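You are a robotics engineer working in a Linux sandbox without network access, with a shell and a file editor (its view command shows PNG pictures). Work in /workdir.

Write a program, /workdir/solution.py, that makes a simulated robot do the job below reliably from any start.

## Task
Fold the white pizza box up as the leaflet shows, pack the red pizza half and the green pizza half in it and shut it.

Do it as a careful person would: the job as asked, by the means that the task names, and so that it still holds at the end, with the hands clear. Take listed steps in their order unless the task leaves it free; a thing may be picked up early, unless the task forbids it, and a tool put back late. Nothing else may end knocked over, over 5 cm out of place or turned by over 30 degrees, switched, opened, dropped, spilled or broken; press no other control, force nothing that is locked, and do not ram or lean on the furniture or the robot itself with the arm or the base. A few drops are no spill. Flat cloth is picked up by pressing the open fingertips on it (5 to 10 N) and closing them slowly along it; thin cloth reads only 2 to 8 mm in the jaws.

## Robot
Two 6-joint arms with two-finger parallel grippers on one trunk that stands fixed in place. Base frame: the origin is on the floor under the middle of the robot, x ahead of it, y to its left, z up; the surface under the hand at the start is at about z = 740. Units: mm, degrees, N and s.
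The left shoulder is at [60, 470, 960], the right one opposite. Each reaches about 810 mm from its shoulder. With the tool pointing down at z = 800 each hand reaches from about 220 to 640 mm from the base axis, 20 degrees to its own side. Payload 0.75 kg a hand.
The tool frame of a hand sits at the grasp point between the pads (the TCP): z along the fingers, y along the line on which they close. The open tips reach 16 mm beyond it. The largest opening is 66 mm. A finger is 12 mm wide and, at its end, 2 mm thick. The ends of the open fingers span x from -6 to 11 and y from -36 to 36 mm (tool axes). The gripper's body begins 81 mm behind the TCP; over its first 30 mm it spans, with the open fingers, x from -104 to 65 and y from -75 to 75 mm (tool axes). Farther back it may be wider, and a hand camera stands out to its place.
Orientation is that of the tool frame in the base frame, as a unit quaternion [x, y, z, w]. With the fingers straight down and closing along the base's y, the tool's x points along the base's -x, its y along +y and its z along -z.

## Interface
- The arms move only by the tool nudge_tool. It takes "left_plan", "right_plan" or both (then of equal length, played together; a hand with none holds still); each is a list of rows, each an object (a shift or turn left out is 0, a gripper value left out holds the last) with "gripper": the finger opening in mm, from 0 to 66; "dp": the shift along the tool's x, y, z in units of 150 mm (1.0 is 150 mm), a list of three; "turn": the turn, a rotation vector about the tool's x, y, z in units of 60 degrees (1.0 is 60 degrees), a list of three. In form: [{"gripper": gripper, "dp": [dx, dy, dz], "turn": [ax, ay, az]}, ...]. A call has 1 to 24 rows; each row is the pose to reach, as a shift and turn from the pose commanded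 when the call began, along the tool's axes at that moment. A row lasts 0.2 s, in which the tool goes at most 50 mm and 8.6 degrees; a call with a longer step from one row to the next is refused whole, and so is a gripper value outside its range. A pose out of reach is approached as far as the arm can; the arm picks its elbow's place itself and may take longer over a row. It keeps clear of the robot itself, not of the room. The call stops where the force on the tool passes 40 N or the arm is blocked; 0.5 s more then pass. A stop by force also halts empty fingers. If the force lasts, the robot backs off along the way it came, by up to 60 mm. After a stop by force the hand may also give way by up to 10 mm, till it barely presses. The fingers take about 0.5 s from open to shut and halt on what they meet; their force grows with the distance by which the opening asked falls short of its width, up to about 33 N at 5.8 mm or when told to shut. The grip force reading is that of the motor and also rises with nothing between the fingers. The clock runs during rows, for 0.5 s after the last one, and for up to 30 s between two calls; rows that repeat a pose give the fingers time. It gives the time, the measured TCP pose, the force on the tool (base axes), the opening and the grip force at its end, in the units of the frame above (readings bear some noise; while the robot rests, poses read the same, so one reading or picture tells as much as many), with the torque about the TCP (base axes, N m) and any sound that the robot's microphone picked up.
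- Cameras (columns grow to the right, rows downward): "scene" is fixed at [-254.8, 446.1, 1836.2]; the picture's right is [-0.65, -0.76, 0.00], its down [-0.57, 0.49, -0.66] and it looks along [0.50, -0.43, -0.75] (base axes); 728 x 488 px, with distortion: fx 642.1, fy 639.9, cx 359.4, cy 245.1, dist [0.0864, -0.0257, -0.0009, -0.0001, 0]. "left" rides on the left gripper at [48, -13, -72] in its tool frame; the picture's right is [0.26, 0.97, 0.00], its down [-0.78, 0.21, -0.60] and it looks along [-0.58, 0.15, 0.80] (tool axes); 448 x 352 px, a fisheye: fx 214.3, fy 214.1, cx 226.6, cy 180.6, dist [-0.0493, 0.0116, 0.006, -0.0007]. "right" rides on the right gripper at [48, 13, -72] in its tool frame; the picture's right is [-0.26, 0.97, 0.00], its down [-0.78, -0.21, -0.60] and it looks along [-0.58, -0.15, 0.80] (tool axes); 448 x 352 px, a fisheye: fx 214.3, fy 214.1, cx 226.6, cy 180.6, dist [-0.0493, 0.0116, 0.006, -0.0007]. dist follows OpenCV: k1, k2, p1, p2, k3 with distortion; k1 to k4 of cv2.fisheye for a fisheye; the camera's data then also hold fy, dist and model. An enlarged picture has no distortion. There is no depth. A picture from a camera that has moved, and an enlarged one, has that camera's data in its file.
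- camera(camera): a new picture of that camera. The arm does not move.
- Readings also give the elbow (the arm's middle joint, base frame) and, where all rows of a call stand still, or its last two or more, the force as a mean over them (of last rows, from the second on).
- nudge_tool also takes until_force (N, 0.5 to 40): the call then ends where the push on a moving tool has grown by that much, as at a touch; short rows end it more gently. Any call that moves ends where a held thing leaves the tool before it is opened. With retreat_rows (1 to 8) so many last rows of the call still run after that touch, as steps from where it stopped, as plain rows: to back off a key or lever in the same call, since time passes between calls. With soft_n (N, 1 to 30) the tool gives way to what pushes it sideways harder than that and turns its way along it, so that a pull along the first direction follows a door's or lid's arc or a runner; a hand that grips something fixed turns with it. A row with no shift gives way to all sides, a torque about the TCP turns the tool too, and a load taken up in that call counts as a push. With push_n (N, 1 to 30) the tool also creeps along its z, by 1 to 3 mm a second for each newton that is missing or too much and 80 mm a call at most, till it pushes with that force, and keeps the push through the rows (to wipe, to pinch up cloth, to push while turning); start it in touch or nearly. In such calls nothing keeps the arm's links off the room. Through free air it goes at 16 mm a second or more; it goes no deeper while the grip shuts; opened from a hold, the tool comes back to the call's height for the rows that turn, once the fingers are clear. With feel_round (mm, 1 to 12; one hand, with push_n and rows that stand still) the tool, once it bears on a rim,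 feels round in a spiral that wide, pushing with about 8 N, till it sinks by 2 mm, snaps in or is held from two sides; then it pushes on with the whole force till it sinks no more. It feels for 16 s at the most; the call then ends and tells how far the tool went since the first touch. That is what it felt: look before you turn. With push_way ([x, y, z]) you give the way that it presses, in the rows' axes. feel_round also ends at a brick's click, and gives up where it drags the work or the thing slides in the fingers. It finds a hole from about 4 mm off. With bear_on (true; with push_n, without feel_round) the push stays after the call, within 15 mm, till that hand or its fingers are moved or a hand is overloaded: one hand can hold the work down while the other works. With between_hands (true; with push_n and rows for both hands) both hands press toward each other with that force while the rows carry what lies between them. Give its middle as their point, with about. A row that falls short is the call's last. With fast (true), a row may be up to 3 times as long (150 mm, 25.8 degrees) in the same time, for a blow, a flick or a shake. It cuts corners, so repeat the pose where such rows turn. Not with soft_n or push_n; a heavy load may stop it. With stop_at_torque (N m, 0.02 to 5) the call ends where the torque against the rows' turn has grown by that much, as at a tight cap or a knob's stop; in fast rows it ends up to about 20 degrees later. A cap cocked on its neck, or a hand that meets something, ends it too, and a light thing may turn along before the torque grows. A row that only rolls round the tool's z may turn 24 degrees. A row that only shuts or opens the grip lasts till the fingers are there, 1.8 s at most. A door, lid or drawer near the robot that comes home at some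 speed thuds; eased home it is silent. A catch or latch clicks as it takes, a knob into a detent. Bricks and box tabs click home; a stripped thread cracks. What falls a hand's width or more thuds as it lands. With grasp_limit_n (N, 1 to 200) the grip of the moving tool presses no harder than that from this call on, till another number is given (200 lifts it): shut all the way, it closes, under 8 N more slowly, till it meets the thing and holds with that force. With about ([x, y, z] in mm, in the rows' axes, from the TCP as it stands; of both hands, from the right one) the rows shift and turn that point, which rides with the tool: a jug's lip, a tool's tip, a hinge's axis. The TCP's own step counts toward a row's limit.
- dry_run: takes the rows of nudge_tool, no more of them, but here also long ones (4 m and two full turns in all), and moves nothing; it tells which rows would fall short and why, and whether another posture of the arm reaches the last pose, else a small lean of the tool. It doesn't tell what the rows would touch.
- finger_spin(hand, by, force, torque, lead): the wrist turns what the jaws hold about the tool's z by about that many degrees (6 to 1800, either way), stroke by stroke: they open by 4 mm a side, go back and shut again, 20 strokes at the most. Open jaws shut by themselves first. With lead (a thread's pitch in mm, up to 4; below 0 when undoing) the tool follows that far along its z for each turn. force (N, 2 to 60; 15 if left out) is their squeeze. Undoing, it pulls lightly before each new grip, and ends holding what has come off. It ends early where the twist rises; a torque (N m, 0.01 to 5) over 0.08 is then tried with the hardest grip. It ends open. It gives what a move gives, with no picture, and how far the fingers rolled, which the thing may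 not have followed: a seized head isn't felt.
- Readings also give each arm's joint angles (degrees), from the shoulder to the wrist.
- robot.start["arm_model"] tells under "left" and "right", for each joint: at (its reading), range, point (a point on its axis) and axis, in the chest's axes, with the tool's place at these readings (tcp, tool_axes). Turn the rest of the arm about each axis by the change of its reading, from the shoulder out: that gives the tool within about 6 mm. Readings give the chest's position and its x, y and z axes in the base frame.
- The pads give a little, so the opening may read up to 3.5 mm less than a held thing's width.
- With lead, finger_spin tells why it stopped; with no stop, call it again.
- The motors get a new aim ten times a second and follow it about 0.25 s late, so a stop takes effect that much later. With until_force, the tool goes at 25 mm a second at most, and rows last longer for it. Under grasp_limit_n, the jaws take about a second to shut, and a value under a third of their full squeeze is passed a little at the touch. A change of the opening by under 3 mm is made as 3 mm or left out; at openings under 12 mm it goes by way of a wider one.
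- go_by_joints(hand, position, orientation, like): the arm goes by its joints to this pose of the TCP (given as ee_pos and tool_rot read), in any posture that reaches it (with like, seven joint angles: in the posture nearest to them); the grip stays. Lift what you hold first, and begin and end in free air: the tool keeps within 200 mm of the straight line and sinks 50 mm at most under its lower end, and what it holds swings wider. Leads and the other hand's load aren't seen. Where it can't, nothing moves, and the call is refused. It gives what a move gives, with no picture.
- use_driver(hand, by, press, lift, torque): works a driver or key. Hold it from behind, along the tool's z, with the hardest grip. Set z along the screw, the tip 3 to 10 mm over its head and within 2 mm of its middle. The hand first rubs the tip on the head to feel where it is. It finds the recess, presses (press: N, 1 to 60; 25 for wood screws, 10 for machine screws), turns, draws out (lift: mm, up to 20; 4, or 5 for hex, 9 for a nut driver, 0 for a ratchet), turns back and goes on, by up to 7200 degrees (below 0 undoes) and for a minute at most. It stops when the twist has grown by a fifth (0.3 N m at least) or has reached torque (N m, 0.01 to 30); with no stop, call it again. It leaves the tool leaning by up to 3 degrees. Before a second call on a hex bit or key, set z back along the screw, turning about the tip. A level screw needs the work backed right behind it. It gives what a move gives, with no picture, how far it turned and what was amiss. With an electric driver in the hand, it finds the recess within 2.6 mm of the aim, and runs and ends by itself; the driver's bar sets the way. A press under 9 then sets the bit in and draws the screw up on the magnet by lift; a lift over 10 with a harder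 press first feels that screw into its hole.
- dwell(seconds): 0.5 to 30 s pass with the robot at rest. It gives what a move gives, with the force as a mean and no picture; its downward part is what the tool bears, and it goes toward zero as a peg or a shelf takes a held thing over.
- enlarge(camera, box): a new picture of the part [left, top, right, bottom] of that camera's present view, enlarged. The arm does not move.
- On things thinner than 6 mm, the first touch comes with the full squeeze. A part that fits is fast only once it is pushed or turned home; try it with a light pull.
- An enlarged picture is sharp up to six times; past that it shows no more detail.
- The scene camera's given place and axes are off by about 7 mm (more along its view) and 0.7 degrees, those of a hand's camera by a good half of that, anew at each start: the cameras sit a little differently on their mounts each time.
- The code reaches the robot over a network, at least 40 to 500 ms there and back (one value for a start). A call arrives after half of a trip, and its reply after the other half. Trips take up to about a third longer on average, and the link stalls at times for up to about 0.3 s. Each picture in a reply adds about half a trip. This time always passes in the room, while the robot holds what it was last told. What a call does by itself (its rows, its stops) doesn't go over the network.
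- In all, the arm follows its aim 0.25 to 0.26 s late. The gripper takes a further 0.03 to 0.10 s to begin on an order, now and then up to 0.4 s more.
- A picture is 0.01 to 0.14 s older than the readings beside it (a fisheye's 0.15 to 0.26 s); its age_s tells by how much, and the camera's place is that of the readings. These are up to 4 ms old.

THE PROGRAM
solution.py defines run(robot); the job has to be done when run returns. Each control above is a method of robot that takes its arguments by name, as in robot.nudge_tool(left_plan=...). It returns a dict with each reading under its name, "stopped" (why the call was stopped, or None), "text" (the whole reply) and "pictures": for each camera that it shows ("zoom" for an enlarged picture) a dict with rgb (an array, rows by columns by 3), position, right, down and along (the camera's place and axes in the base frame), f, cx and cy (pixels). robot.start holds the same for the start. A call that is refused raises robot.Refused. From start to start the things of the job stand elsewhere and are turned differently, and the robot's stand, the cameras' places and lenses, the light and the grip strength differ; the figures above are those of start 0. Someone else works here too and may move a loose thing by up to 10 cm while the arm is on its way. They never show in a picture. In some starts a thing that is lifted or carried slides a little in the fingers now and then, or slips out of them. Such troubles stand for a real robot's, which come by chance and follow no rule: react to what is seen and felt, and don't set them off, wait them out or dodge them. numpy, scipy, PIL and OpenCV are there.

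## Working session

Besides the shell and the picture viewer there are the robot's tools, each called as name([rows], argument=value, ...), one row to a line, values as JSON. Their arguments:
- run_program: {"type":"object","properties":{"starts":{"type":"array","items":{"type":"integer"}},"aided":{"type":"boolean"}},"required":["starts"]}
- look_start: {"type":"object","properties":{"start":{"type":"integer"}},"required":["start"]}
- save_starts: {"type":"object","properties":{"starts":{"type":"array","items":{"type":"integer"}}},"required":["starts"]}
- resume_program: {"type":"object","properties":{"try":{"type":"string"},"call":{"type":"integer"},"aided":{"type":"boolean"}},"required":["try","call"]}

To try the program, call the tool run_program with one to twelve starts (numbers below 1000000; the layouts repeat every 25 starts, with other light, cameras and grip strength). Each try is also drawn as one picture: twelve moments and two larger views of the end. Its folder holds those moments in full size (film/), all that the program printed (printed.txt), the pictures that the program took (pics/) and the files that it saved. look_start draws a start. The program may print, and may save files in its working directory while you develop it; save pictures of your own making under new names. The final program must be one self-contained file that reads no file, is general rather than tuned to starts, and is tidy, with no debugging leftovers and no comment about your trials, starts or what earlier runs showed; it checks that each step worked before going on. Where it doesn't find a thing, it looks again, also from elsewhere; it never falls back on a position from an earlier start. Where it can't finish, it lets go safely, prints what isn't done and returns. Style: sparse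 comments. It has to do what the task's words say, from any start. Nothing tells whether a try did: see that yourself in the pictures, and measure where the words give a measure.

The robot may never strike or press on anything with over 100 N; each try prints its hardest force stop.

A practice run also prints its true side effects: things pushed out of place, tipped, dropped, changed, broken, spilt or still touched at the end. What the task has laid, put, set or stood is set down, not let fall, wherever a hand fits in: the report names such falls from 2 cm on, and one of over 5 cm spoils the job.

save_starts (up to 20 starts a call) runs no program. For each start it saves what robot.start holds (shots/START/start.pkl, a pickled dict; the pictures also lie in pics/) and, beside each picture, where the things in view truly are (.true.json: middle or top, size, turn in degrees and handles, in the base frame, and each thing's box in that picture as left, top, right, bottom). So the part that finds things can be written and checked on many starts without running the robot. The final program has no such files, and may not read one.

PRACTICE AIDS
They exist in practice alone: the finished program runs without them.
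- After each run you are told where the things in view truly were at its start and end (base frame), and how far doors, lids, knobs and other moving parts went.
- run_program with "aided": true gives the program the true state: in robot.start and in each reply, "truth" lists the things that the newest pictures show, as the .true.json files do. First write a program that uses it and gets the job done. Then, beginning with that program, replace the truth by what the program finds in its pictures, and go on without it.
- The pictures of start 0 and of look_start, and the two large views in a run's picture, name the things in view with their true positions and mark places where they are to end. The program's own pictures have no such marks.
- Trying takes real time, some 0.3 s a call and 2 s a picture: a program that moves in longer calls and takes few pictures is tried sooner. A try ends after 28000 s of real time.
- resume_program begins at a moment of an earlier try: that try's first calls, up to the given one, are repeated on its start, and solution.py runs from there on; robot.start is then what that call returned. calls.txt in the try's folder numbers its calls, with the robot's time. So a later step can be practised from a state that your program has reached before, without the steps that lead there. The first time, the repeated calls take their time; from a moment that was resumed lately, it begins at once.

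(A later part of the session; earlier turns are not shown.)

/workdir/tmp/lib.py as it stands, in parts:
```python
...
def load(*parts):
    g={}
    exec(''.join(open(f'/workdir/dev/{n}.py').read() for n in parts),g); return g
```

```bash
cd /workdir && cat dev/pack.py dev/pizza.py dev/eyes.py dev/cal.py dev/lab.py
```

```text
# ---------------------------------------------------------------- packing
CARRY = 57.0                                                        # a carried half's height over the table
SLOT = 35.0                                                         # how far from the box's middle the first half lies
GRIP = 20
STAND = np.array([(182, y, 835) for y in range(-400, 401, 10)])     # the front edge of the robot's stand


def clearance(arm, T, points):
    """How near the hand's body comes to any of the points."""
    local = apply(inv(T), points)
    return min(np.linalg.norm(np.maximum(0, np.maximum(part.min(0) - local, local - part.max(0))), axis=1).min()
               for part in hand_parts(0, arm.side)[2:])


class Packing(Hands):
    def packed(self, half):
        """Whether a half lies flat on the base, clear of where the wings and the flap will go."""
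        x, y, z = apply(inv(self.box.pose), half.outline()).T
        return abs(x).max() < 66 and y.max() < 57 and y.min() > -67 and z.max() < CARD + 21

    def ways(self, half, placed):
        """Ways for a half to a place in the box, as its poses, by way of various points beside the box."""
        start, end = (shifted(T, (TABLE + CARRY - T[2, 3]) * UP) for T in (half.pose, placed))
        start[2, 3] = max(start[2, 3], half.pose[2, 3] + 10)
        vias = [blend(start, end, .5)] + [pose(self.at(x, y, CARRY), blend(start, end, turned)[:3, :3])
                                          for x in (100, 150) for y in (-15, 15, 45) for turned in (.3, .6, .9)]
        return [[half.pose, start] + [blend(A, B, t) for A, B in ((start, via), (via, end)) for t in (.25, .5, .75, 1)] + [placed]
                for via in vias]

    def plan(self, half, x):
        """The hand, its grip on the half and the half's way, with the hand as upright as its reach allows."""
        card = self.box.points()[::3]
        obstacles = np.vstack([card, STAND] + [other.outline() for other in self.halves if other is not half])
        tall = card[card[:, 2] > TABLE + CARRY - 4]
        options, styles = [], product(range(0, 43, 3), (6, 10), (0, 8, 16))
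        for cost, lean, aside, short in sorted((n + max(0, n - 24) + 2.5 * (a - 6) + s * s / 20, n, a, s) for n, a, s in styles):
            if options and min(option[0] for option in options) < cost + 15:
                break
            for arm, turn in product((self.left, self.right), (0, 180)):
                R = facing(self.box, (-aside, -arm.side * lean), (0, arm.side))
                depth = -((block((-1.4, 8.2), (-33, 33), [16.5]) - TIP) @ R.T)[:, 2].min()
                level = self.box.pose @ small([x, -2, CARD, 0, 0, turn])
                grip = inv(level) @ tool_at(self.at(x, arm.side * (short - lean / 9) - 2, CARD + 1 + depth), R)
                # Beside the near wall the hand leans away from it, so that the half comes down on its inner edge.
                tilt = (12 - aside) * (x < 0)
                placed = self.box.pose @ small([x, -2, CARD + 25 * sind(tilt), 0, tilt, 0]) @ small([0, 0, 0, 0, 0, turn])
                if not (arm.spans(half.pose @ grip) and arm.spans(placed @ grip)):
                    continue
                for way in self.ways(half, placed):
                    if all(arm.spans(T @ grip) for T in way):
                        room = min([clearance(arm, T @ grip, obstacles) for T in way]
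                                   + [np.linalg.norm(tall[:, :2] - T[:2, 3], axis=1).min(initial=99) - 50 for T in way[2:-1]])
                        length = sum(np.linalg.norm(gap(A, B)) for A, B in zip(way, way[1:]))
                        options.append((cost + 4 * max(0, 14 - room) + length / 30, arm, grip, way))
        for _, arm, grip, way in sorted(options, key=lambda option: option[0]):
            if arm.follows([T @ grip for T in way]):
                return arm, grip, way
        raise Retry('no hand reaches it')

    def pack(self, half, x):
        arm, grip, way = self.plan(half, x)
        self.hover({self.bot.other(arm): self.lookout(330, -130 * arm.side, 200)[self.bot.other(arm)]})
        self.hover({arm: half.pose @ grip}, {arm: 66})
        self.bot.reach({arm: shifted(half.pose @ grip, 45 * UP)}, rest=1)
        self.confirm_half(half, arm)
        self.bot.reach({arm: shifted(half.pose @ grip, 20 * UP)})
        self.bot.reach({arm: half.pose @ grip}, step=8)
        self.bot.move({arm: arm.goal}, {arm: 0}, rest=6, grasp_limit_n=GRIP)
        try:
            if not 42 < arm.width < 54:
                raise Retry('the fingers did not close on it')
            self.bot.carrying = True
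            self.bot.move({arm: [T @ grip for T in way[1:-1]]}, step=20, rest=1)
            self.confirm_half(half, arm)
            self.bot.reach({arm: shifted(way[-1] @ grip, 18 * UP)}, step=12)
            self.bot.move({arm: [way[-1] @ grip, (way[-1] @ grip, -2 * UP)]}, step=4, rest=1)
        finally:
            self.bot.carrying = False
            self.bot.move({arm: arm.goal}, {arm: min(66, max(arm.width, 48) + 5)}, rest=3, grasp_limit_n=200)
        self.bot.move({arm: shifted(arm.goal, 25 * UP)}, step=6)

    def shift_aside(self, half):
        """Pushes a half toward the far side wall, to make room for the fingers that bring the other."""
        arm, now = self.left, inv(self.box.pose) @ half.pose
        R, behind = facing(self.box, (21, -2), (-1, 0)), 25.0 if now[0, 0] > 0 else 21.0
        start, end = (tip_at(self.at(x - behind - 9, y, CARD + 4), R) for x, y in ((now[0, 3] - 12, now[1, 3]), (SLOT, -2)))
        self.hover({arm: start}, {arm: 40})
        self.bot.reach({arm: shifted(start, 45 * UP)}, rest=1)
        self.confirm(arm)
        self.bot.reach({arm: start})
        self.bot.reach({arm: end}, step=3)
        self.bot.move({arm: shifted(end, -5 * self.box.pose[:3, 0])})


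class Half:
    """A pizza half. Its frame lies under the middle of it, with x toward the round side."""

    def __init__(self, name, place):
        self.name, self.pose = name, place

    def outline(self):
        angles = np.linspace(-90, 90, 19)
        return apply(self.pose, np.c_[49.5 * cosd(angles) - 25, 49.5 * sind(angles), np.full(19, 16)])


class Eyes:
    """Keeps track of where the box and the pizza halves are."""

    def __init__(self, robot):
        self.bot = Robot(robot)
        self.left, self.right = self.bot.left, self.bot.right

    def at(self, *point):
        return apply(self.box.pose, point)

    def lookout(self, x, y, height):
        return {arm: tool_at([x, y + 125 * arm.side, TABLE + height], tilted((5, -14 * arm.side), (0, 1, 0)))
                for arm in (self.left, self.right)}

    def overview(self):
        x, y, _ = self.at(-15, -45, 0)
        targets = self.lookout(np.clip(x, 280, 400), np.clip(y, -120, 120), 195)
        self.hover(targets, dict.fromkeys(targets, 66))
        return [hand_view(self.bot, arm) for arm in targets]


# ---------------------------------------------------------------- looking
def hand_view(bot, arm, slack=(.7, .2)):
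    picture = bot.call('camera', camera=arm.hand)['pictures'][arm.hand]
    view = View(picture, arm.error(arm.q), slack)
    view.pose = view.pose @ small(arm.mount)
    view.hide(arm.parts()[:3] + bot.other(arm).parts())
    return view


def tilted(lean, y):
    """Tool axes with the fingers leaning by these angles toward x and y, and closing along about y."""
    return frame([np.tan(np.radians(lean[0])), np.tan(np.radians(lean[1])), -1], y)


def calibrate(bot, box):
    """Learns both arms' offsets from pictures of the flat blank, taken in several postures."""
    seen = {arm: [] for arm in bot.arms.values()}
    mounts = {arm: [] for arm in seen}
    for lean_x, lean_y, roll, x, y, height in ((5, 20, 45, -20, 130, 140), (-15, 30, 85, 0, 120, 95),
                                               (25, 25, 10, -30, 120, 80), (5, 28, 125, 20, 115, 85),
                                               (0, 8, 80, -30, 125, 60)):
        targets = {arm: tool_at(box.pose[:3, 3] + box.pose[:3, :3] @ [x, arm.side * y - 50, height],
                                tilted((lean_x, -arm.side * lean_y), [arm.side * sind(roll), cosd(roll), 0]))
                   for arm in seen}
        bot.move(targets, rest=2)
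        for arm in seen:
            view = hand_view(bot, arm, slack=(15, 4))
            mounts[arm].append(fit_mount(view, arm))
            aim_camera(box, view)
            fit = fit_box(box.copy(), [view], {}, (10, 8, 6, 4, 3, 2, 2))
            if fit.share()[0] > .6 and fit.share()[1] > 100:
                seen[arm].append((arm.q, view.given, view.pose, fit.information[-6:, -6:]))
    arms = list(seen)
    spread = np.r_[20, 20, 3, np.tile(np.r_[1, .4, .5, 2.5, 2, 2.5, 2.5, 2.5, 2.5, MOUNT_SPREAD], 2)]
    floor = np.diag(np.repeat([.4, .1], 3) ** 2)

    def misfits(x):
        moved = box.pose @ small([x[0], x[1], 0, 0, 0, x[2]]) @ inv(box.pose)
        out = [x / spread]
        for arm, values in zip(arms, x[3:].reshape(2, -1)):
            arm.offsets, arm.base, arm.mount = np.split(values, [6, 9])
            for q, given, found, information in seen[arm]:
                miss = gap(arm.error(q) @ given @ small(arm.mount), moved @ found)
                out.append(np.linalg.solve(np.linalg.cholesky(np.linalg.inv(information + 1e-3 * np.eye(6)) + floor), miss))
            for mount, information in mounts[arm]:
                out.append(np.linalg.cholesky(information / len(mounts[arm]) + 1e-3 * np.eye(6)).T @ (arm.mount - mount))
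        return np.concatenate(out)

    result = least_squares(misfits, np.zeros(len(spread)), loss='soft_l1', f_scale=2)
    print('calibration %.2f' % np.sqrt(np.mean(misfits(result.x) ** 2)), [len(v) for v in seen.values()])
    box.pose = box.pose @ small([result.x[0], result.x[1], 0, 0, 0, result.x[2]])
    for arm in arms:
        arm.goal = arm.true


FAKE=False; USE_TRUTH=True; TRACE=(); PEEK=None; STOP=None
def snap(job,view): 
    return dict(data={k:v for k,v in view.data.items()},pose=view.pose,hidden=view.hidden,slack=view.slack)
def merge_truth(job,reply):
    for x in reply.get('truth') or []: job.truth[x['name']]=x
def true_state(job):
    t=truth_box(list(job.truth.values()),job.tbox)
    if 'base' not in t.known:
        for n,p in (('back',(0,-69,1.5)),('front',(0,69,1.5))):
            x=[v for k,v in job.truth.items() if SHORT.get(k[16:])==n]
    job.tbox=t
    box=Box(shifted(t.pose,job.bot.frame),t.angles)
    halves={}
    for n in ('red','green'):
        x=job.truth.get(n+' pizza half') 
        if x: job.thalves[n]=pose(np.array(x['centre'])-8*UP+job.bot.frame,rot(UP*np.radians(x['yaw']))); job.ttilt[n]=x['tilt']
    job.truth={}
    return box
_hand_view=hand_view
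JOB=[]
def hand_view(bot,arm,*a,**k):
    v=_hand_view(bot,arm,*a,**k)
    if JOB: merge_truth(JOB[0],bot.last); JOB[0].shots.append(snap(JOB[0],v))
    return v
def record(job,kind,before):
    box=true_state(job); job.count+=1
    pickle.dump(dict(kind=kind,views=job.shots,before=before,truth=(box.pose,box.angles),halves=dict(job.thalves),clock=job.bot.clock),open('d_%03d.pkl'%job.count,'wb'))
    job.shots=[]
    return box
def state(job):
    return dict(box=(job.box.pose.copy(),dict(job.box.angles)),halves=[(h.name,h.pose) for h in getattr(job,'halves',[])],board=getattr(job,'board',None))
def save(job,name):
    pickle.dump(dict(clock=job.bot.clock,calls=job.bot.calls,arms={h:a.__dict__ for h,a in job.bot.arms.items()},frame=job.bot.frame,thalves=job.thalves,tbox=(job.tbox.pose,job.tbox.angles),count=job.count,**state(job)),open(f'ck_{name}.pkl','wb'))
import traceback,atexit
LOG=[]
def where():
    return '<'.join(f'{f.name}:{f.lineno}' for f in traceback.extract_stack()[::-1] if f.filename=='solution.py' and f.name not in('where','call','reach','work','move','play','step','do','run','<genexpr>'))[:50]
_play=Robot.play
def play(self,rows,grip,options):
    _play(self,rows,grip,options)
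    LOG[-1]['arms']={a.hand:dict(q=a.q,aimq=a.solve(a.aim,a.q)[0],sag=a.sag(a.q)-a.bias,bias=a.bias,tip=a.tip,goal=apply(a.goal,TIP),push=a.push,force=a.force,width=a.width,true=a.true) for a in rows}
    if JOB: LOG[-1]['box']=JOB[0].box.pose; LOG[-1]['frame']=self.frame
Robot.play=play
def dump(): pickle.dump(LOG,open('log.pkl','wb'))
_call=Robot.call
def call(self,name,**k):
    self.calls=getattr(self,'calls',0)+1
    r=_call(self,name,**k); self.clock=r.get('clock',getattr(self,'clock',0))
    if r.get('stopped'): print('   stopped:',r['stopped'][:80])
    LOG.append(dict(n=self.calls,name=name,now=JOB[0].now if JOB else '',where=where(),text=r['text'],rows=max([len(v) for n,v in k.items() if n[-4:]=='plan'] or [0])))
    if JOB and name=='nudge_tool' and r.get('stopped'): print('     lag',*[(a.hand[0],a.solve(a.aim,a.q)[0]-a.q-a.sag(a.q),a.force) for a in self.arms.values()])
    if r.get('heard'): print('   heard:',r['heard'])
    if JOB and JOB[0].now in TRACE and name=='nudge_tool':
        if PEEK:
            self.calls+=1; self.last=_call(self,'camera',camera=PEEK)
            print('     ',*[f"{x['name'][:3]} {apply(inv(JOB[0].box.pose),np.array(x['centre'])+self.frame)} {x['yaw']:.0f} t{x['tilt']:.0f}" for x in self.last['truth'] if 'half' in x['name'] and 'goal' not in x['name']],end='')
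        tell(self,JOB[0].box,'   +')
    return r
Robot.call=call
_step=Job.step
def step(job,name,action):
    job.now=name
    _step(job,name,action)
    if name==STOP: raise SystemExit
Job.step=step
def show(box,prev):
    return '%.0f %.0f %.0f '%(*box.pose[:2,3],np.degrees(np.arctan2(box.pose[1,0],box.pose[0,0])))+' '.join(f'{n}={v:.0f}' for n,v in box.angles.items() if abs(v-prev[n])>1.5)
def truth_look(job,name=''):
    before=state(job); job.shots=[]
    job.overview()
    job.box=record(job,name,before)
    job.halves=[Half(n,job.thalves[n]) for n in ('red','green')]
    print(job.count,name,'|',show(job.box,before['box'][1]),*([gap(job.box.pose,h.pose)[[0,1,2,5]] for h in job.halves] if name in('red','green','aside','lid') else []))
    save(job,job.count); dump()
def truth_confirm(job,*arms):
    job.shots=[]; before=state(job)
    for a in arms[-2:]:
        if isinstance(a,Arm): hand_view(job.bot,a)
    record(job,'confirm '+job.now,before)
def begin(robot):
    job=Job.__new__(Job); job.truth={}; job.shots=[]; job.thalves={}; job.ttilt={}; job.count=0; job.now=''
    if STATE:
        s=pickle.loads(base64.b64decode(STATE)); start=robot.start
        class Bot(Robot):
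            def __init__(self,robot):
                self.robot,self.heard,self.carrying,self.arms=robot,'',False,{}
                for h in HANDS:
                    a=self.arms[h]=Arm.__new__(Arm); a.__dict__=s['arms'][h]
                self.left,self.right=self.arms.values(); self.frame,self.calls,self.clock=s['frame'],s['calls'],s['clock']
        old=globals()['Robot']; globals()['Robot']=Bot; job.__init__(robot); globals()['Robot']=old
        job.box,job.tbox,job.thalves,job.count,job.board=Box(*s['box']),Box(*s['tbox']),s['thalves'],s['count'],s['board']
        job.halves=[Half(*h) for h in s['halves']]; JOB[:]=[job]
        return job
    job.__init__(robot); bot=job.bot; JOB[:]=[job]; bot.frame=np.zeros(3); merge_truth(job,robot.start); job.tbox=Box(np.eye(4))
    job.box=Box(np.eye(4))
    for a,T in job.lookout(350,-20,330).items(): bot.swing(a,T)
    for a in bot.arms.values(): hand_view(bot,a,slack=(15,4))
    job.box=record(job,'survey',state(job)); start=job.box.pose.copy()
    calibrate(bot,job.box)
    record(job,'cal',state(job))
    bot.frame=job.box.pose[:3,3]-start[:3,3]
    r,g=(job.thalves[n][:3,3] for n in ('red','green')); d=unit(r-g)
    job.board=(r[0]+g[0])/2-58*abs(d[1])-90*abs(d[0])+bot.frame[0]
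    job.look('start')
    return job
def run(robot):
    if USE_TRUTH: Job.look,Job.confirm,Job.confirm_half=truth_look,truth_confirm,truth_confirm
    job=begin(robot)
    try: job.do()
    except SystemExit: pass
    except Failed as e: print('FAILED',e)
    print('!',show(job.box,dict.fromkeys(HINGES,0)))
```

```bash
cd /workdir && cat dev/vision.py dev/find.py dev/dbg.py
```

```text
# ---------------------------------------------------------------- pictures
def sample(image, uv):
    return map_coordinates(image, [uv[..., 1], uv[..., 0]], order=1, mode='nearest')


class View:
    """A picture, its camera's pose, and the pixels that the robot itself hides."""

    def __init__(self, picture, place=None, slack=(7.0, .7)):
        self.data, self.slack = picture, slack
        self.rgb = picture['rgb'].astype(np.float32)
        axes = np.array([picture['right'], picture['down'], picture['along']]).T
        self.given = pose(picture['position'], Rotation.from_matrix(axes).as_matrix())
        self.pose = self.given if place is None else place @ self.given
        self.pale = cv2.GaussianBlur(self.rgb.min(axis=2), (0, 0), .7) + 12
        self.height, self.width = self.pale.shape
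        self.hidden = np.zeros(self.pale.shape, np.uint8)
        if picture.get('model') == 'fisheye':
            rows, columns = np.indices(self.pale.shape)
            self.hidden[np.hypot(columns - picture['cx'], rows - picture['cy']) > 1.0 * picture['f']] = 1

    def project(self, points, at=None):
        data, at = self.data, self.pose if at is None else at
        x, y, z = np.moveaxis((points - at[:3, 3]) @ at[:3, :3], -1, 0)
        if data.get('model') == 'fisheye':
            r = np.hypot(x, y) + 1e-9
            angle = np.arctan2(r, z)
            scale = angle * np.polyval([*data['dist'][::-1], 1], np.minimum(angle, 1.3) ** 2) / r
            x, y = x * scale, y * scale
        else:
            x, y = x / np.maximum(z, 1), y / np.maximum(z, 1)
            if data.get('model') == 'radial':
                k1, k2, p1, p2, k3 = data['dist']
                r2 = np.minimum(x * x + y * y, 1.5)
                scale = 1 + r2 * (k1 + r2 * (k2 + r2 * k3))
                x, y = (x * scale + 2 * p1 * x * y + p2 * (r2 + 2 * x * x),
                        y * scale + 2 * p2 * x * y + p1 * (r2 + 2 * y * y))
        return np.stack([data['f'] * x + data['cx'], data.get('fy', data['f']) * y + data['cy']], -1)

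    def hide(self, hulls, margin=3):
        mask = np.zeros_like(self.hidden)
        for hull in hulls:
            points = np.vstack([t * hull[:, None] + (1 - t) * hull for t in (.25, .5)]).reshape(-1, 3)
            ahead = unit(points - self.pose[:3, 3]) @ self.pose[:3, 2] > .15
            if ahead.sum() > 2:
                cv2.fillConvexPoly(mask, cv2.convexHull(self.project(points[ahead]).round().astype(np.int32)), 1)
        self.hidden |= cv2.dilate(mask, np.ones((2 * margin + 1,) * 2, np.uint8))

    def shows(self, uv):
        u, v = np.moveaxis(uv.round().astype(int), -1, 0)
        inside = (u > 2) & (u < self.width - 3) & (v > 2) & (v < self.height - 3)
        return inside & (self.hidden[v.clip(0, self.height - 1), u.clip(0, self.width - 1)] == 0)

    def normals(self, points, along, out, at=None):
        """The pixels of edge points and the edges' outward normals in the picture."""
        uv = self.project(points, at)
        n = unit(self.project(points + .3 * along, at) - uv + 1e-9)[:, ::-1] * [1, -1]
        return uv, n * np.sign(((self.project(points + .3 * out, at) - uv) * n).sum(1))[:, None]


def find_edges(image, uv, n, reach, either=False):
    """How far out along each normal the picture falls from bright to dark, and how steeply."""
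    s = np.arange(-reach - 1, reach + 1.1, .5)
    profile = sample(image, uv[:, None] + s[:, None] * n[:, None])
    fall = (profile[:, :-2] - profile[:, 2:]) / np.maximum(profile[:, :-2], profile[:, 2:]) ** .5
    fall = fall / profile.max(1)[:, None] ** .5
    fall = np.where(np.reshape(either, (-1, 1)), abs(fall), fall)
    s = s[1:-1]
    k = np.argmax(np.minimum(fall, .25 + .3 * fall) * np.exp(-.7 * (s / reach) ** 2), 1).clip(1, len(s) - 2)
    a, b, c = (fall[np.arange(len(k)), k + i] for i in (-1, 0, 1))
    return s[k] + .5 * np.clip(.5 * (a - c) / np.minimum(a - 2 * b + c, -1e-6), -1, 1), b


def finger_edges(width):
    """Points on the fingers' outline as their own camera sees it, with tangents and outward ways."""
    lines = [((-1.4, 0, 16.5), (8.2, 0, 16.5), 8, (0, -1, 1)), ((-1.4, 0, 16.5), (-13.8, 3.4, -18.5), 14, (-1, -1, 0)),
             ((8.2, 2.8, 16.5), (14.3, 15.5, -13.5), 14, (1, 1, .3))]
    rows = np.array([(np.add(a, np.subtract(b, a) * t) + [0, width / 2, 0], unit(np.subtract(b, a)), out)
                     for a, b, count, out in lines for t in np.linspace(.12, .88, count)])
    return np.moveaxis(np.vstack([rows, rows * [1, -1, 1]]), 1, 0)


def fit_mount(view, arm):
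    """How the hand camera sits on its mount, from the fingers' outline: estimate and information matrix."""
    points, along, out = finger_edges(arm.width)
    mount = inv(arm.read) @ view.given
    dark = 1000 / (cv2.GaussianBlur(view.rgb.max(axis=2), (0, 0), .6) + 25)
    coarse = np.log(cv2.GaussianBlur(dark, (0, 0), 1.5))
    shifts = np.stack(np.meshgrid(*[np.arange(-24, 25, 2)] * 2), -1).reshape(-1, 1, 2)
    options = []
    for depth in range(-15, 16, 3):
        uv, n = view.normals(points, along, out, mount @ small([0, 0, depth, 0, 0, 0]))
        score = np.clip(sample(coarse, uv + shifts - 3 * n) - sample(coarse, uv + shifts + 3 * n), -.3, .4).sum(1)
        options.append((score.max(), [*(-.47 * shifts[score.argmax(), 0]), depth, 0, 0, 0]))
    x = np.array(max(options)[1], float)
    bright = -1000 / dark
    prior = np.diag(1 / MOUNT_SPREAD ** 2)
    for reach in (6, 4, 3, 2, 2):
        uv, n = view.normals(points, along, out, mount @ small(x))
        d, strength = find_edges(bright - bright.min() + 20, uv, n, reach)
        J = np.stack([((view.project(points, mount @ small(x + .01 * e)) - uv) * n).sum(1) / .01 for e in np.eye(6)], 1)
        w = (strength > .02) / (1 + (d / (.25 * reach)) ** 2)
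        information = J.T @ (J * w[:, None])
        x = x + np.linalg.solve(information + prior, J.T @ (w * d) - prior @ x)
    return x, information


MOUNT_SPREAD = np.array([3, 3, 6, .25, .25, .25])


class Box:
    """Where the box stands and how far each crease is folded, in degrees."""

    def __init__(self, place, angles=None):
        self.pose = place
        self.angles = dict.fromkeys(HINGES, 0.0) | (angles or {})

    def copy(self, **angles):
        return Box(self.pose.copy(), self.angles | angles)

    def panels(self):
        return {name: self.pose @ T for name, T in panel_poses(self.angles).items()}

    def points(self):
        return np.vstack([apply(T, FACES[name]) for name, T in self.panels().items()])

    def covers(self, eye, points, panels, own, nearer):
        """Whether the sight line to each point meets another panel, before the point or anywhere."""
        met = np.zeros(len(points), bool)
        for k, name in enumerate(NAMES):
            local = inv(panels[name])
            e, p = apply(local, eye), apply(local, points)
            face = np.sign(e[2]) * CARD / 2
            t = (e[2] - face) / np.where(abs(e[2] - p[:, 2]) < 1e-6, 1e-6, e[2] - p[:, 2])
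            test = np.flatnonzero((t > 0) & (own != k) & ~met & ((t < .995) | (not nearer)))
            met[test] = within(PANELS[name][3], (e + t[test, None] * (p[test] - e))[:, :2])
        return met

    def edges(self, view):
        """The edge points that a view should show: panel, place, pixel, normal, and whether card lies behind."""
        panels, eye = self.panels(), view.pose[:3, 3]
        T = np.array([panels[name] for name in NAMES])[EDGE_PANEL]
        points = np.einsum('nij,nj->ni', T[:, :3, :3], EDGE_AT) + T[:, :3, 3]
        out, normal = np.einsum('nij,nj->ni', T[:, :3, :3], EDGE_OUT), T[:, :3, 2]
        along, sight = np.cross(normal, out), unit(eye - points)
        facing = (normal * sight).sum(1)
        aside = unit(np.cross(along, sight))
        aside *= np.sign((aside * out).sum(1))[:, None]
        points = points + CARD / 2 * np.where(EDGE_CREASE[:, None], aside, normal * np.sign(facing)[:, None])
        uv, n = view.normals(points, along, out)
        keep = view.shows(uv) & (abs(facing) > .12) & ((points - eye) @ view.pose[:3, 2] > 10)
        own, points, uv, n, aside, out, sight, crease = (
            a[keep] for a in (EDGE_PANEL, points, uv, n, aside, out, sight, EDGE_CREASE))
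        pixel = np.linalg.norm(points - eye, axis=1)[:, None] / view.data['f']
        backed = self.covers(eye, points + aside * (.5 + pixel), panels, own, False)
        keep = ~self.covers(eye, points - aside * pixel, panels, own, True) & ~(backed & crease)
        keep &= ~self.covers(eye, points + aside * .3, panels, own, True)
        faint = backed & (CARD * (out * sight).sum(1) < .7 * pixel[:, 0])
        return own[keep], points[keep], uv[keep], n[keep], faint[keep]


def lineage(name):
    return [] if name == 'base' else [name] + lineage(PANELS[name][0])


MOVES = np.array([[hinge in lineage(name) for hinge in HINGES] for name in NAMES])


def fit_box(box, views, spread, reaches=(8, 6, 4, 3, 2, 2)):
    """Fits the box and the cameras to the pictures' edges.

    spread says how unsure the box is: 'shift', 'turn', 'lift', 'tilt' and the creases by name.
    Gives each view's share of matching edge points and the information matrix of all unknowns.
    """
    loose = [spread.get(k, .01) for k in ('shift', 'shift', 'lift', 'tilt', 'tilt', 'turn', *HINGES)]
    size = len(loose)
    prior = np.diag(1 / np.r_[loose, np.repeat([view.slack for view in views], 3)] ** 2)
    x = np.zeros(len(prior))
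    for reach in reaches:
        panels = box.panels()
        creases = [(panels[h][:3, :3] @ [PANELS[h][2][1], -PANELS[h][2][0], 0], apply(panels[h], [*PANELS[h][1], 0]))
                   for h in HINGES]
        rows, found, weights, owners = [], [], [], []
        for k, view in enumerate(views):
            own, points, uv, n, faint = box.edges(view)
            zoom = max(1.0, view.data['f'] / np.linalg.norm(box.pose[:3, 3] - view.pose[:3, 3]) / 1.3)
            d, strength = find_edges(view.pale, uv, n, round(reach * zoom), faint)
            G = np.stack([((view.project(points + .1 * e) - uv) * n).sum(1) / .1 for e in np.eye(3)], 1)
            J = np.zeros((len(d), len(x)))
            J[:, :3], J[:, 3:6] = G, np.radians(np.cross(points - box.pose[:3, 3], G))
            for j, (axis, origin) in enumerate(creases):
                J[:, 6 + j] = MOVES[own, j] * np.radians(np.cross(points - origin, G) @ axis)
            J[:, size + 6 * k:size + 6 * k + 6] = -np.hstack([G, np.radians(np.cross(points - view.pose[:3, 3], G))])
            good = (strength * zoom ** .5 > np.where(faint, .03, .06)) & view.shows(uv + d[:, None] * n)
            rows.append(J / zoom), found.append(d / zoom), weights.append(good * np.where(faint, .3, 1.0))
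            owners.append(np.c_[own, np.full(len(d), k), faint])
        J, d, weight, step = np.vstack(rows), np.concatenate(found), np.concatenate(weights), np.zeros(len(x))
        for _ in range(4):
            w = weight / (1 + ((d - J @ step) / (.22 * reach)) ** 2)
            information = J.T @ (J * w[:, None])
            step = np.linalg.solve(information + prior, J.T @ (w * d) - prior @ x)
        x += step
        box.pose = pose(box.pose[:3, 3] + step[:3], rot(np.radians(step[3:6])) @ box.pose[:3, :3])
        for name, change in zip(HINGES, step[6:size]):
            box.angles[name] += change
        for view, change in zip(views, step[size:].reshape(-1, 6)):
            view.pose = pose(view.pose[:3, 3] + change[:3], rot(np.radians(change[3:])) @ view.pose[:3, :3])
    return Fit(np.vstack(owners), (weight > 0) & (abs(d - J @ step) < 1.0), information, prior)


class Fit:
    def __init__(self, owners, matches, information, prior):
        self.panel, self.view, self.clear = owners[:, 0], owners[:, 1], owners[:, 2] == 0
        self.matches, self.information = matches, information
        self.spread = dict(zip(['x', 'y', 'z', 'roll', 'pitch', 'turn'] + HINGES,
                               np.sqrt(np.diag(np.linalg.inv(information + prior)))))

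    def share(self, *names):
        """The share of the clear edge points of these panels that the pictures bear out, and their number."""
        chosen = self.clear & np.isin(self.panel, [NAMES.index(name) for name in names or NAMES])
        return self.matches[chosen].sum() / max(chosen.sum(), 1), chosen.sum()


def aim_camera(box, view, span=7):
    """Turns the camera of a view, by up to span degrees, till the box's edges fall on the picture's."""
    _, points, uv, n, faint = box.edges(view)
    points, n = points[~faint], n[~faint]
    coarse = np.log(cv2.GaussianBlur(view.pale, (0, 0), 2))
    grid = np.arange(-span, span + .1)
    poses = [view.pose @ small([0, 0, 0, a, b, c]) for a in grid for b in grid for c in (-.6 * span, 0, .6 * span)]
    uv = np.array([view.project(points, at) for at in poses])
    score = np.clip(sample(coarse, uv - 3 * n) - sample(coarse, uv + 3 * n), 0, .6) * view.shows(uv)
    view.pose = poses[score.sum(1).argmax()]


CELL = 4.0
AREA = np.stack(np.meshgrid(np.arange(120, 800, CELL), np.arange(-480, 480, CELL)), -1)


def from_above(views, images, height, unseen=0.0):
    """The mean of the views' images over a level plane."""
    points = np.dstack([AREA, np.full(AREA.shape[:2], TABLE + height)])
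    total, count = .1 * unseen, .1
    for view, image in zip(views, images):
        uv = view.project(points)
        shown = view.shows(uv) & ((points - view.pose[:3, 3]) @ view.pose[:3, 2] > 0)
        total, count = total + sample(image, uv) * shown, count + shown
    return (total / count).astype(np.float32)


def card_colour(view):
    r, g, b = np.moveaxis(cv2.GaussianBlur(view.rgb, (0, 0), 1) + 1, -1, 0)
    return np.clip((b / r - .58) / .18, 0, 1) * np.clip((g - 55) / 40, 0, 1) * np.clip((r / g - .65) / .15, 0, 1)


def find_box(box, views, turns):
    """The place on the table where a box of this shape best covers what looks like card, and how well."""
    points = apply(inv(box.pose), box.points())
    levels = (points[:, 2] / 20).round().astype(int)
    images = [card_colour(view) for view in views]
    maps = {level: from_above(views, images, 20 * level, .35) for level in {0, *levels}}
    best = -1, None
    for turn in turns:
        cells = (points @ rot(UP * np.radians(turn)).T / CELL).round().astype(int) + 85
        kernels = {level: np.zeros((171, 171), np.float32) for level in maps}
        for level, kernel in kernels.items():
            np.add.at(kernel, tuple(cells[levels == level, 1::-1].T), 1 / len(cells))
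        covered = cv2.morphologyEx(np.uint8(sum(kernels.values()) > 0), cv2.MORPH_CLOSE, np.ones((3, 3)))
        ring = cv2.dilate(covered, np.ones((13, 13))) - covered
        kernels[0] -= ring / ring.sum()
        score = sum(cv2.filter2D(maps[level], -1, kernels[level], borderType=cv2.BORDER_CONSTANT) for level in maps)
        k = np.unravel_index(score.argmax(), score.shape)
        if score[k] > best[0]:
            best = score[k], planar(*AREA[k], turn)
    return best


import pickle
np.set_printoptions(precision=1, suppress=True, linewidth=220)
SHORT={'lid':'lid','right lid wing':'wingR','left lid wing':'wingL','inner wall':'inner','wall top':'top','lid flap':'flap','front wall':'front','back wall':'back','right back ear':'bearR','left back ear':'bearL','right front ear':'fearR','left front ear':'fearL','left side':'sideL','right side':'sideR'}
def truth_box(tr,box=None):
    box=box.copy() if box else Box(np.eye(4)); box.known=[]
    for x in tr or []:
        if x['name']=='white pizza box':
            box.pose=planar(*x['centre'][:2],x['yaw']-180); box.tilt=x['tilt']; box.z=x['centre'][2]; box.known.append('base')
        elif x['name'][16:] in SHORT and 'now' in x: box.angles[SHORT[x['name'][16:]]]=x['now']; box.known.append(SHORT[x['name'][16:]])
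    return box
def overlay(view,box,name,scale=2):
    im=cv2.resize(view.rgb.astype(np.uint8)[...,::-1],None,fx=scale,fy=scale,interpolation=cv2.INTER_CUBIC)
    c,_=cv2.findContours(cv2.resize(view.hidden,None,fx=scale,fy=scale),cv2.RETR_LIST,cv2.CHAIN_APPROX_SIMPLE); cv2.drawContours(im,c,-1,(255,120,0),1)
    own,_,uv,n,faint=box.edges(view)
    for p,f in zip(uv,faint): cv2.circle(im,tuple(int(round(v)) for v in (p+.5)*scale-.5),1,(0,140,255) if f else (0,255,0),-1)
    if name: cv2.imwrite(name,im)
    return im
import base64
STATE=None
def tell(bot,box,label='',look=None):
    r=bot.call('camera',camera=look) if look else bot.last
    t=truth_box(r.get('truth'),box)
    rel=inv(box.pose)@shifted(t.pose,getattr(bot,'frame',0))
    print(label,'| box',rel[:2,3],'%.0f'%np.degrees(np.arctan2(rel[1,0],rel[0,0])),*(['tilt',t.tilt,'z',t.z] if getattr(t,'tilt',0) else []),' '.join(f'{n}={t.angles[n]:.1f}' for n in HINGES if n in t.known and abs(t.angles[n])>.9 and (abs(t.angles[n]-box.angles[n])>.6 or label[:1]=='!')),
          *([f'| {a.hand[0]} {apply(inv(box.pose),a.tip)} F{(box.pose[:3,:3].T@a.force).round()} w{a.width:.0f}' for a in bot.arms.values()] if label[-1:]=='+' else []),bot.heard)
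    bot.heard=''
    return t
from scipy.optimize import nnls
def hull_gap(A,B):
    if (np.maximum(A.min(0)-B.max(0),B.min(0)-A.max(0))>60).any(): return 60.
    D=(A[:,None]-B).reshape(-1,3)
    w,r=nnls(np.vstack([D.T,np.full(len(D),1e3)]),np.r_[0,0,0,1e3])
    return float(np.linalg.norm(D.T@w/w.sum()))
PARTS=['f+','f-','rail','cam','body','dummy']
def hands_gap(TL,wl,TR,wr):
    return min((hull_gap(apply(TL,a),apply(TR,b)),PARTS[i],PARTS[j]) for i,a in enumerate(hand_parts(wl,1)) for j,b in enumerate(hand_parts(wr,-1)))
PLATFORM=block((-200,182),(-700,700),(790,835))
def slabs(box):
    P=box.panels()
    return {n:apply(P[n],[(x,y,z) for x,y in PANELS[n][3] for z in (-1.5,1.5)]) for n in NAMES}
def surround(T,w,side,box=None,fingers=False):
    """Smallest gap of the hand's body to platform, table and (if given) box panels."""
    out=[]
    for i,h in enumerate(hand_parts(w,side)):
        h=apply(T,h); out.append((hull_gap(h,PLATFORM),PARTS[i],'platform'))
        if i>1 or h[:,2].min()<TABLE-3: out.append((h[:,2].min()-TABLE,PARTS[i],'table'))
        if box and (i>1 or fingers): out+=[(hull_gap(h,s),PARTS[i],n) for n,s in slabs(box).items()]
    return min(out)
```

```bash
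cd /workdir && cat tmp/log.py && ls runs | tail -12 && python3 - <<'E'
import pickle,glob,re,collections
c=collections.Counter()
for f in sorted(glob.glob('runs/054*/log.pkl')):
    L=pickle.load(open(f,'rb'))
    n=0
    for e in L:
        t=e['text']
        if 'reach' in t or 'short' in t:
            n+=1
            if n<=3: print(f[5:17],e['n'],e['now'],e['where'],'|',[l for l in t.split('\n') if 'reach' in l or 'short' in l][0][:330])
    print(f,n,len(L))
E
```

```text
"""log.py RUN [step ...]: the moves of a run, tips in the box frame"""
import sys,pickle,glob,re,numpy as np
np.set_printoptions(precision=1,suppress=True,linewidth=250)
L=pickle.load(open(glob.glob(f'/workdir/runs/{sys.argv[1]}*/log.pkl')[0],'rb'))
args=sys.argv[2:]; rng=[a for a in args if re.match(r'\d+-\d+',a)]; steps=[a for a in args if a not in rng and a[0]!='-']
lo,hi=map(int,rng[0].split('-')) if rng else (0,1e9)
for e in L:
    if e['name']!='nudge_tool' or (steps and e['now'] not in steps) or not lo<=e['n']<=hi: continue
    s=f"{e['n']} {e['where'].split('<')[0]:14}"
    for h,a in e.get('arms',{}).items():
        if '-'+('r' if h=='left' else 'l') in args: continue
        R,p=e['box'][:3,:3],e['box'][:3,3]
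        f=lambda v:' '.join('%.0f'%x for x in v)
        s+=f" | {h[0]} tip {f((a['tip']-p)@R)} err {f((a['tip']-a['goal'])@R)} P {f(a['push']@R)} F {f(a['force']@R)} w{a['width']:.0f}"
        if '-q' in args: s+=f" q5 {a['q'][4]:.0f} lag {a['aimq']-a['q']-a['sag']}"
    extra=[l for l in e['text'].split('\n') if not re.match(r'(clock|left_|right_|chest|left joints|right joints)',l)]
    print(s,*[x[:400 if '-t' in args else 60] for x in extra])
052_start5
053_start5
054_start103
054_start108
054_start110
054_start119
054_start122
054_start124
055_start108
056_start103
057_start103
058_start108
```

```bash
cd /workdir && cat fake.py; cat tmp/lay.py; python3 tmp/lay.py
```

```text
"""Kinematic dry run: fake.py LAYOUT...  (reach and clearances, with ideal outcomes of each step)"""
import sys,types,traceback,pickle,glob,json
g={}; exec(compile(open('/workdir/solution.py').read(),'solution.py','exec'),g); globals().update(g)
def where():
    return '<'.join(f'{f.name}:{f.lineno}' for f in traceback.extract_stack()[::-1] if f.filename=='solution.py' and f.name not in('reach','work','move','play','step','do'))[:60]
def fplay(self,rows,grip,options):
    worst=(99,); notes=set(); job=JOB[0]
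    for a,w in grip.items(): a.width=49 if 'grasp_limit_n' in options and w==0 else w
    n=max(map(len,rows.values()))
    for k in range(n):
        for a in rows:
            T,push=rows[a][k]; q,miss=a.joints_for(T,a.q); a.q=q; a.read=a.aim=a.forward(q)[0]; a.goal,a.push=T,push
            if miss>3 and not any('MISS' in s for s in notes): notes.add(f'{a.hand} MISS q={q.round()}')
            if abs(q[4])<14: notes.add(f'{a.hand} q5 small')
            if q[2]<27: notes.add(f'{a.hand} stretched')
            if abs(q[5])>165 or abs(q[3])>165: notes.add(f'{a.hand} roll limit')
            if q[4]>120: notes.add(f'{a.hand} pitch limit')
            if k%3==0 or k==n-1:
                worst=min(worst,surround(T,a.width,a.side,job.box if job.now not in('lid','back','place') else None))
                for i,h in enumerate(hand_parts(a.width,a.side)):
                    for name,o in OBST.items():
                        if not(name in('red','green','board') and job.now in('red','green','aside') and i<2): worst=min(worst,(hull_gap(apply(T,h),o)+(5 if i<2 else 0),PARTS[i],name))
        if k%3==0 or k==n-1:
            hl,hr=self.left.parts(),self.right.parts()
            worst=min(worst,min((hull_gap(x,y),(PARTS+['up','fore'])[i],(PARTS+['up','fore'])[j]) for i,x in enumerate(hl) for j,y in enumerate(hr)))
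    if worst[0]<8: notes.add('gap %.0f %s-%s'%worst)
    if notes: print('  **',where(),*notes)
Robot.play=fplay
def fswing(self,arm,T):
    arm.q,miss=arm.joints_for(T,posture(arm,T)); arm.goal=T; arm.read=arm.aim=arm.forward(arm.q)[0]
    if miss>3: print('  ** swing miss',where())
Robot.swing=fswing
Robot.call=lambda self,name,**k:dict(text='',stopped=None,clock=0)
Job.confirm=Job.confirm_half=lambda *a:None
_scoop=Job.scoop
def scoop(*a):
    _scoop(*a); return True
Job.scoop=scoop
g['hand_view']=lambda *a,**k:None
def step(job,name,action):
    job.now=name
    if VERBOSE: print(name)
    try: action()
    except Retry as e: print('  retry',name,e)
    if job.holder: job.release()
    a=job.box.angles
    if name=='place': job.box.pose=action.args[0]
    elif name[:4]=='side': a.update({name:92,'fear'+name[-1]:-35,'bear'+name[-1]:-35})
    elif name=='front': a.update(front=90,top=80,inner=90)
    elif name=='flap': a[name]=55
    elif name=='back': a.update(back=44,lid=3)
    elif name=='lid': a.update(back=88,lid=93,flap=85)
    elif name in('red','green'): action.args[0].pose=job.box.pose@small([action.args[1],-2,3,0,0,0]); OBST.pop(name)
    elif name=='aside': action.args[0].pose=job.box.pose@small([35,-2,3,0,0,0])
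    else: a[name]=92
    job.overview()
Job.step=step
_plan=Job.plan
def plan(job,half,x):
    import time; t=time.time()
    arm,grip,way=_plan(job,half,x); print('   plan',half.name,arm.hand,'lean %.0f'%np.degrees(np.arccos(-grip[2,2])),'grip',apply(grip,TIP),'side %.0f'%np.degrees(np.arcsin(abs(grip[2,1]))),'via',gap(job.box.pose,way[5])[[0,1,5]],'%.1fs'%(time.time()-t))
    return arm,grip,way
Job.plan=plan
VERBOSE='-v' in sys.argv; PACK='pack' in sys.argv
for i in [a for a in sys.argv[1:] if a.isdigit()]:
    print('layout',i)
    s=pickle.load(open(f'/workdir/shots/{i}/start.pkl','rb')); T={}
    for f in glob.glob(f'/workdir/shots/{i}/pics/*.true.json'):
        d=json.load(open(f))
        for x in (d if isinstance(d,list) else d.get('things',d)): T[x['name']]=x
    job=Job(types.SimpleNamespace(start=s)); JOB[:]=[job]; job.now=''
    job.box=truth_box(T.values())
    job.halves=[Half(n,pose(np.array(T[n+' pizza half']['centre'])-8*UP,rot(UP*np.radians(T[n+' pizza half']['yaw'])))) for n in('red','green')]
    r,gr=(h.pose[:3,3] for h in job.halves); d=unit(r-gr); job.board=(r[0]+gr[0])/2-58*abs(d[1])-90*abs(d[0])
    OBST={h.name:np.vstack([h.outline(),h.outline()-16*UP]) for h in job.halves}
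    OBST['board']=apply(pose((r+gr)/2,job.halves[0].pose[:3,:3]),block((-90,90),(-58,58),(-8,0)))
    for a,P in job.lookout(350,-20,330).items(): job.bot.swing(a,P)
    if PACK:
        job.box=Box(planar(330,10,0),dict.fromkeys(HINGES,91)|dict(back=44,lid=3,flap=55))
    job.overview()
    if 'first' in sys.argv:
        job.next_step=lambda n=job.next_step: n() if job.tries['place']<1 else None
    try: job.do()
    except Failed as e: print('FAILED',e)
import json,glob,numpy as np,pickle
for i in range(25):
    T={}
    for f in glob.glob(f'shots/{i}/pics/*.true.json'):
        d=json.load(open(f))
        for x in (d if isinstance(d,list) else d.get('things',d)): T[x['name']]=x
    g=lambda n:(T[n]['centre'],T[n]['yaw']) if n in T else ([np.nan]*3,np.nan)
    b,by=g('white pizza box'); r,ry=g('red pizza half'); gr,gy=g('green pizza half'); l,ly=g('pizza box leaflet')
    def d(p): return min(np.hypot(p[0]-60,p[1]-470),np.hypot(p[0]-60,p[1]+470))
    c=(np.array(r)+gr)/2; a=np.arctan2(r[1]-gr[1],r[0]-gr[0]); 
    edge=c[0]-abs(58*np.sin(a))-abs(90*np.cos(a))
    print(i,'box %4.0f %4.0f %4.0f'%(b[0],b[1],(by%360)-180),'| red %4.0f %4.0f %4.0f d%4.0f'%(r[0],r[1],ry,d(r)),'| green %4.0f %4.0f %4.0f d%4.0f'%(gr[0],gr[1],gy,d(gr)),'| edge %4.0f'%edge,'| leaflet %4.0f %4.0f'%tuple(l[:2]))
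print(json.dumps(T['red pizza half']))
0 box  352   75  -20 | red  593  -29   91 d 692 | green  594 -119  -89 d 639 | edge  535 | leaflet  nan  nan
1 box  365  109   11 | red  598  112   86 d 646 | green  591   22  -94 d 695 | edge  530 | leaflet  nan  nan
2 box  411   93   -7 | red  598 -166  -89 d 618 | green  597  -76   91 d 666 | edge  539 | leaflet  nan  nan
3 box  410  -54   32 | red  601  150   96 d 629 | green  610   60  -84 d 686 | edge  539 | leaflet  nan  nan
4 box  381  -68   -7 | red  605   40   95 d 694 | green  613  -50  -85 d 694 | edge  543 | leaflet  nan  nan
5 box  385  -11    5 | red  587   28   97 d 688 | green  598  -61  -83 d 676 | edge  524 | leaflet  nan  nan
6 box  389  -39   17 | red  612 -187  -83 d 620 | green  601  -98   97 d 657 | edge  538 | leaflet  nan  nan
7 box  391   15   -5 | red  580 -145  -87 d 613 | green  576  -55   93 d 662 | edge  516 | leaflet  nan  nan
8 box  348  -19   19 | red  603  -25   90 d 702 | green  603 -115  -90 d 649 | edge  545 | leaflet  nan  nan
9 box  383   38   -6 | red  574   71   92 d 651 | green  576  -19  -88 d 685 | edge  515 | leaflet  nan  nan
10 box  440  -41   12 | red  654 -171  -86 d 665 | green  648  -81   94 d 705 | edge  587 | leaflet  nan  nan
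11 box  363   42  -12 | red  560   48   89 d 654 | green  558  -42  -91 d 657 | edge  499 | leaflet  nan  nan
12 box  371 -109   -1 | red  589  130   96 d 629 | green  597   40  -84 d 688 | edge  527 | leaflet  nan  nan
13 box  321  -16  -22 | red  575  176   86 d 593 | green  567   86  -94 d 636 | edge  505 | leaflet  nan  nan
14 box  354    6  -15 | red  565  114   90 d 618 | green  565   24  -90 d 674 | edge  507 | leaflet  nan  nan
15 box  343   12  -13 | red  564   89   81 d 632 | green  550    0  -99 d 679 | edge  486 | leaflet  nan  nan
16 box  335  128    9 | red  557   82   89 d 631 | green  555   -8  -91 d 677 | edge  496 | leaflet  nan  nan
17 box  319   -1    7 | red  545  131   94 d 592 | green  551   41  -86 d 652 | edge  484 | leaflet  nan  nan
18 box  388 -102    0 | red  586  114   88 d 635 | green  582   24  -92 d 687 | edge  522 | leaflet  nan  nan
19 box  299  118   10 | red  545   37   78 d 650 | green  526  -51 -102 d 627 | edge  460 | leaflet  nan  nan
20 box  368  154  -29 | red  546   43   89 d 647 | green  543  -47  -91 d 642 | edge  484 | leaflet  nan  nan
21 box  352  -20    4 | red  608  154   92 d 633 | green  611   64  -88 d 684 | edge  549 | leaflet  nan  nan
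22 box  336  144  -24 | red  543  122  100 d 595 | green  558   33  -80 d 663 | edge  478 | leaflet  nan  nan
23 box  346  -88    7 | red  593   67   88 d 668 | green  590  -23  -92 d 693 | edge  531 | leaflet  nan  nan
24 box  384   98   -9 | red  582  103   91 d 638 | green  584   13  -89 d 695 | edge  523 | leaflet  nan  nan
{"name": "red pizza half", "centre": [582.0, 103.0, 756.0], "size": [50.0, 99.0, 16.0], "yaw": 91.0, "tilt": 0, "foot_top_z": [748.0, 764.0], "box": [145, 164, 162, 194]}
```

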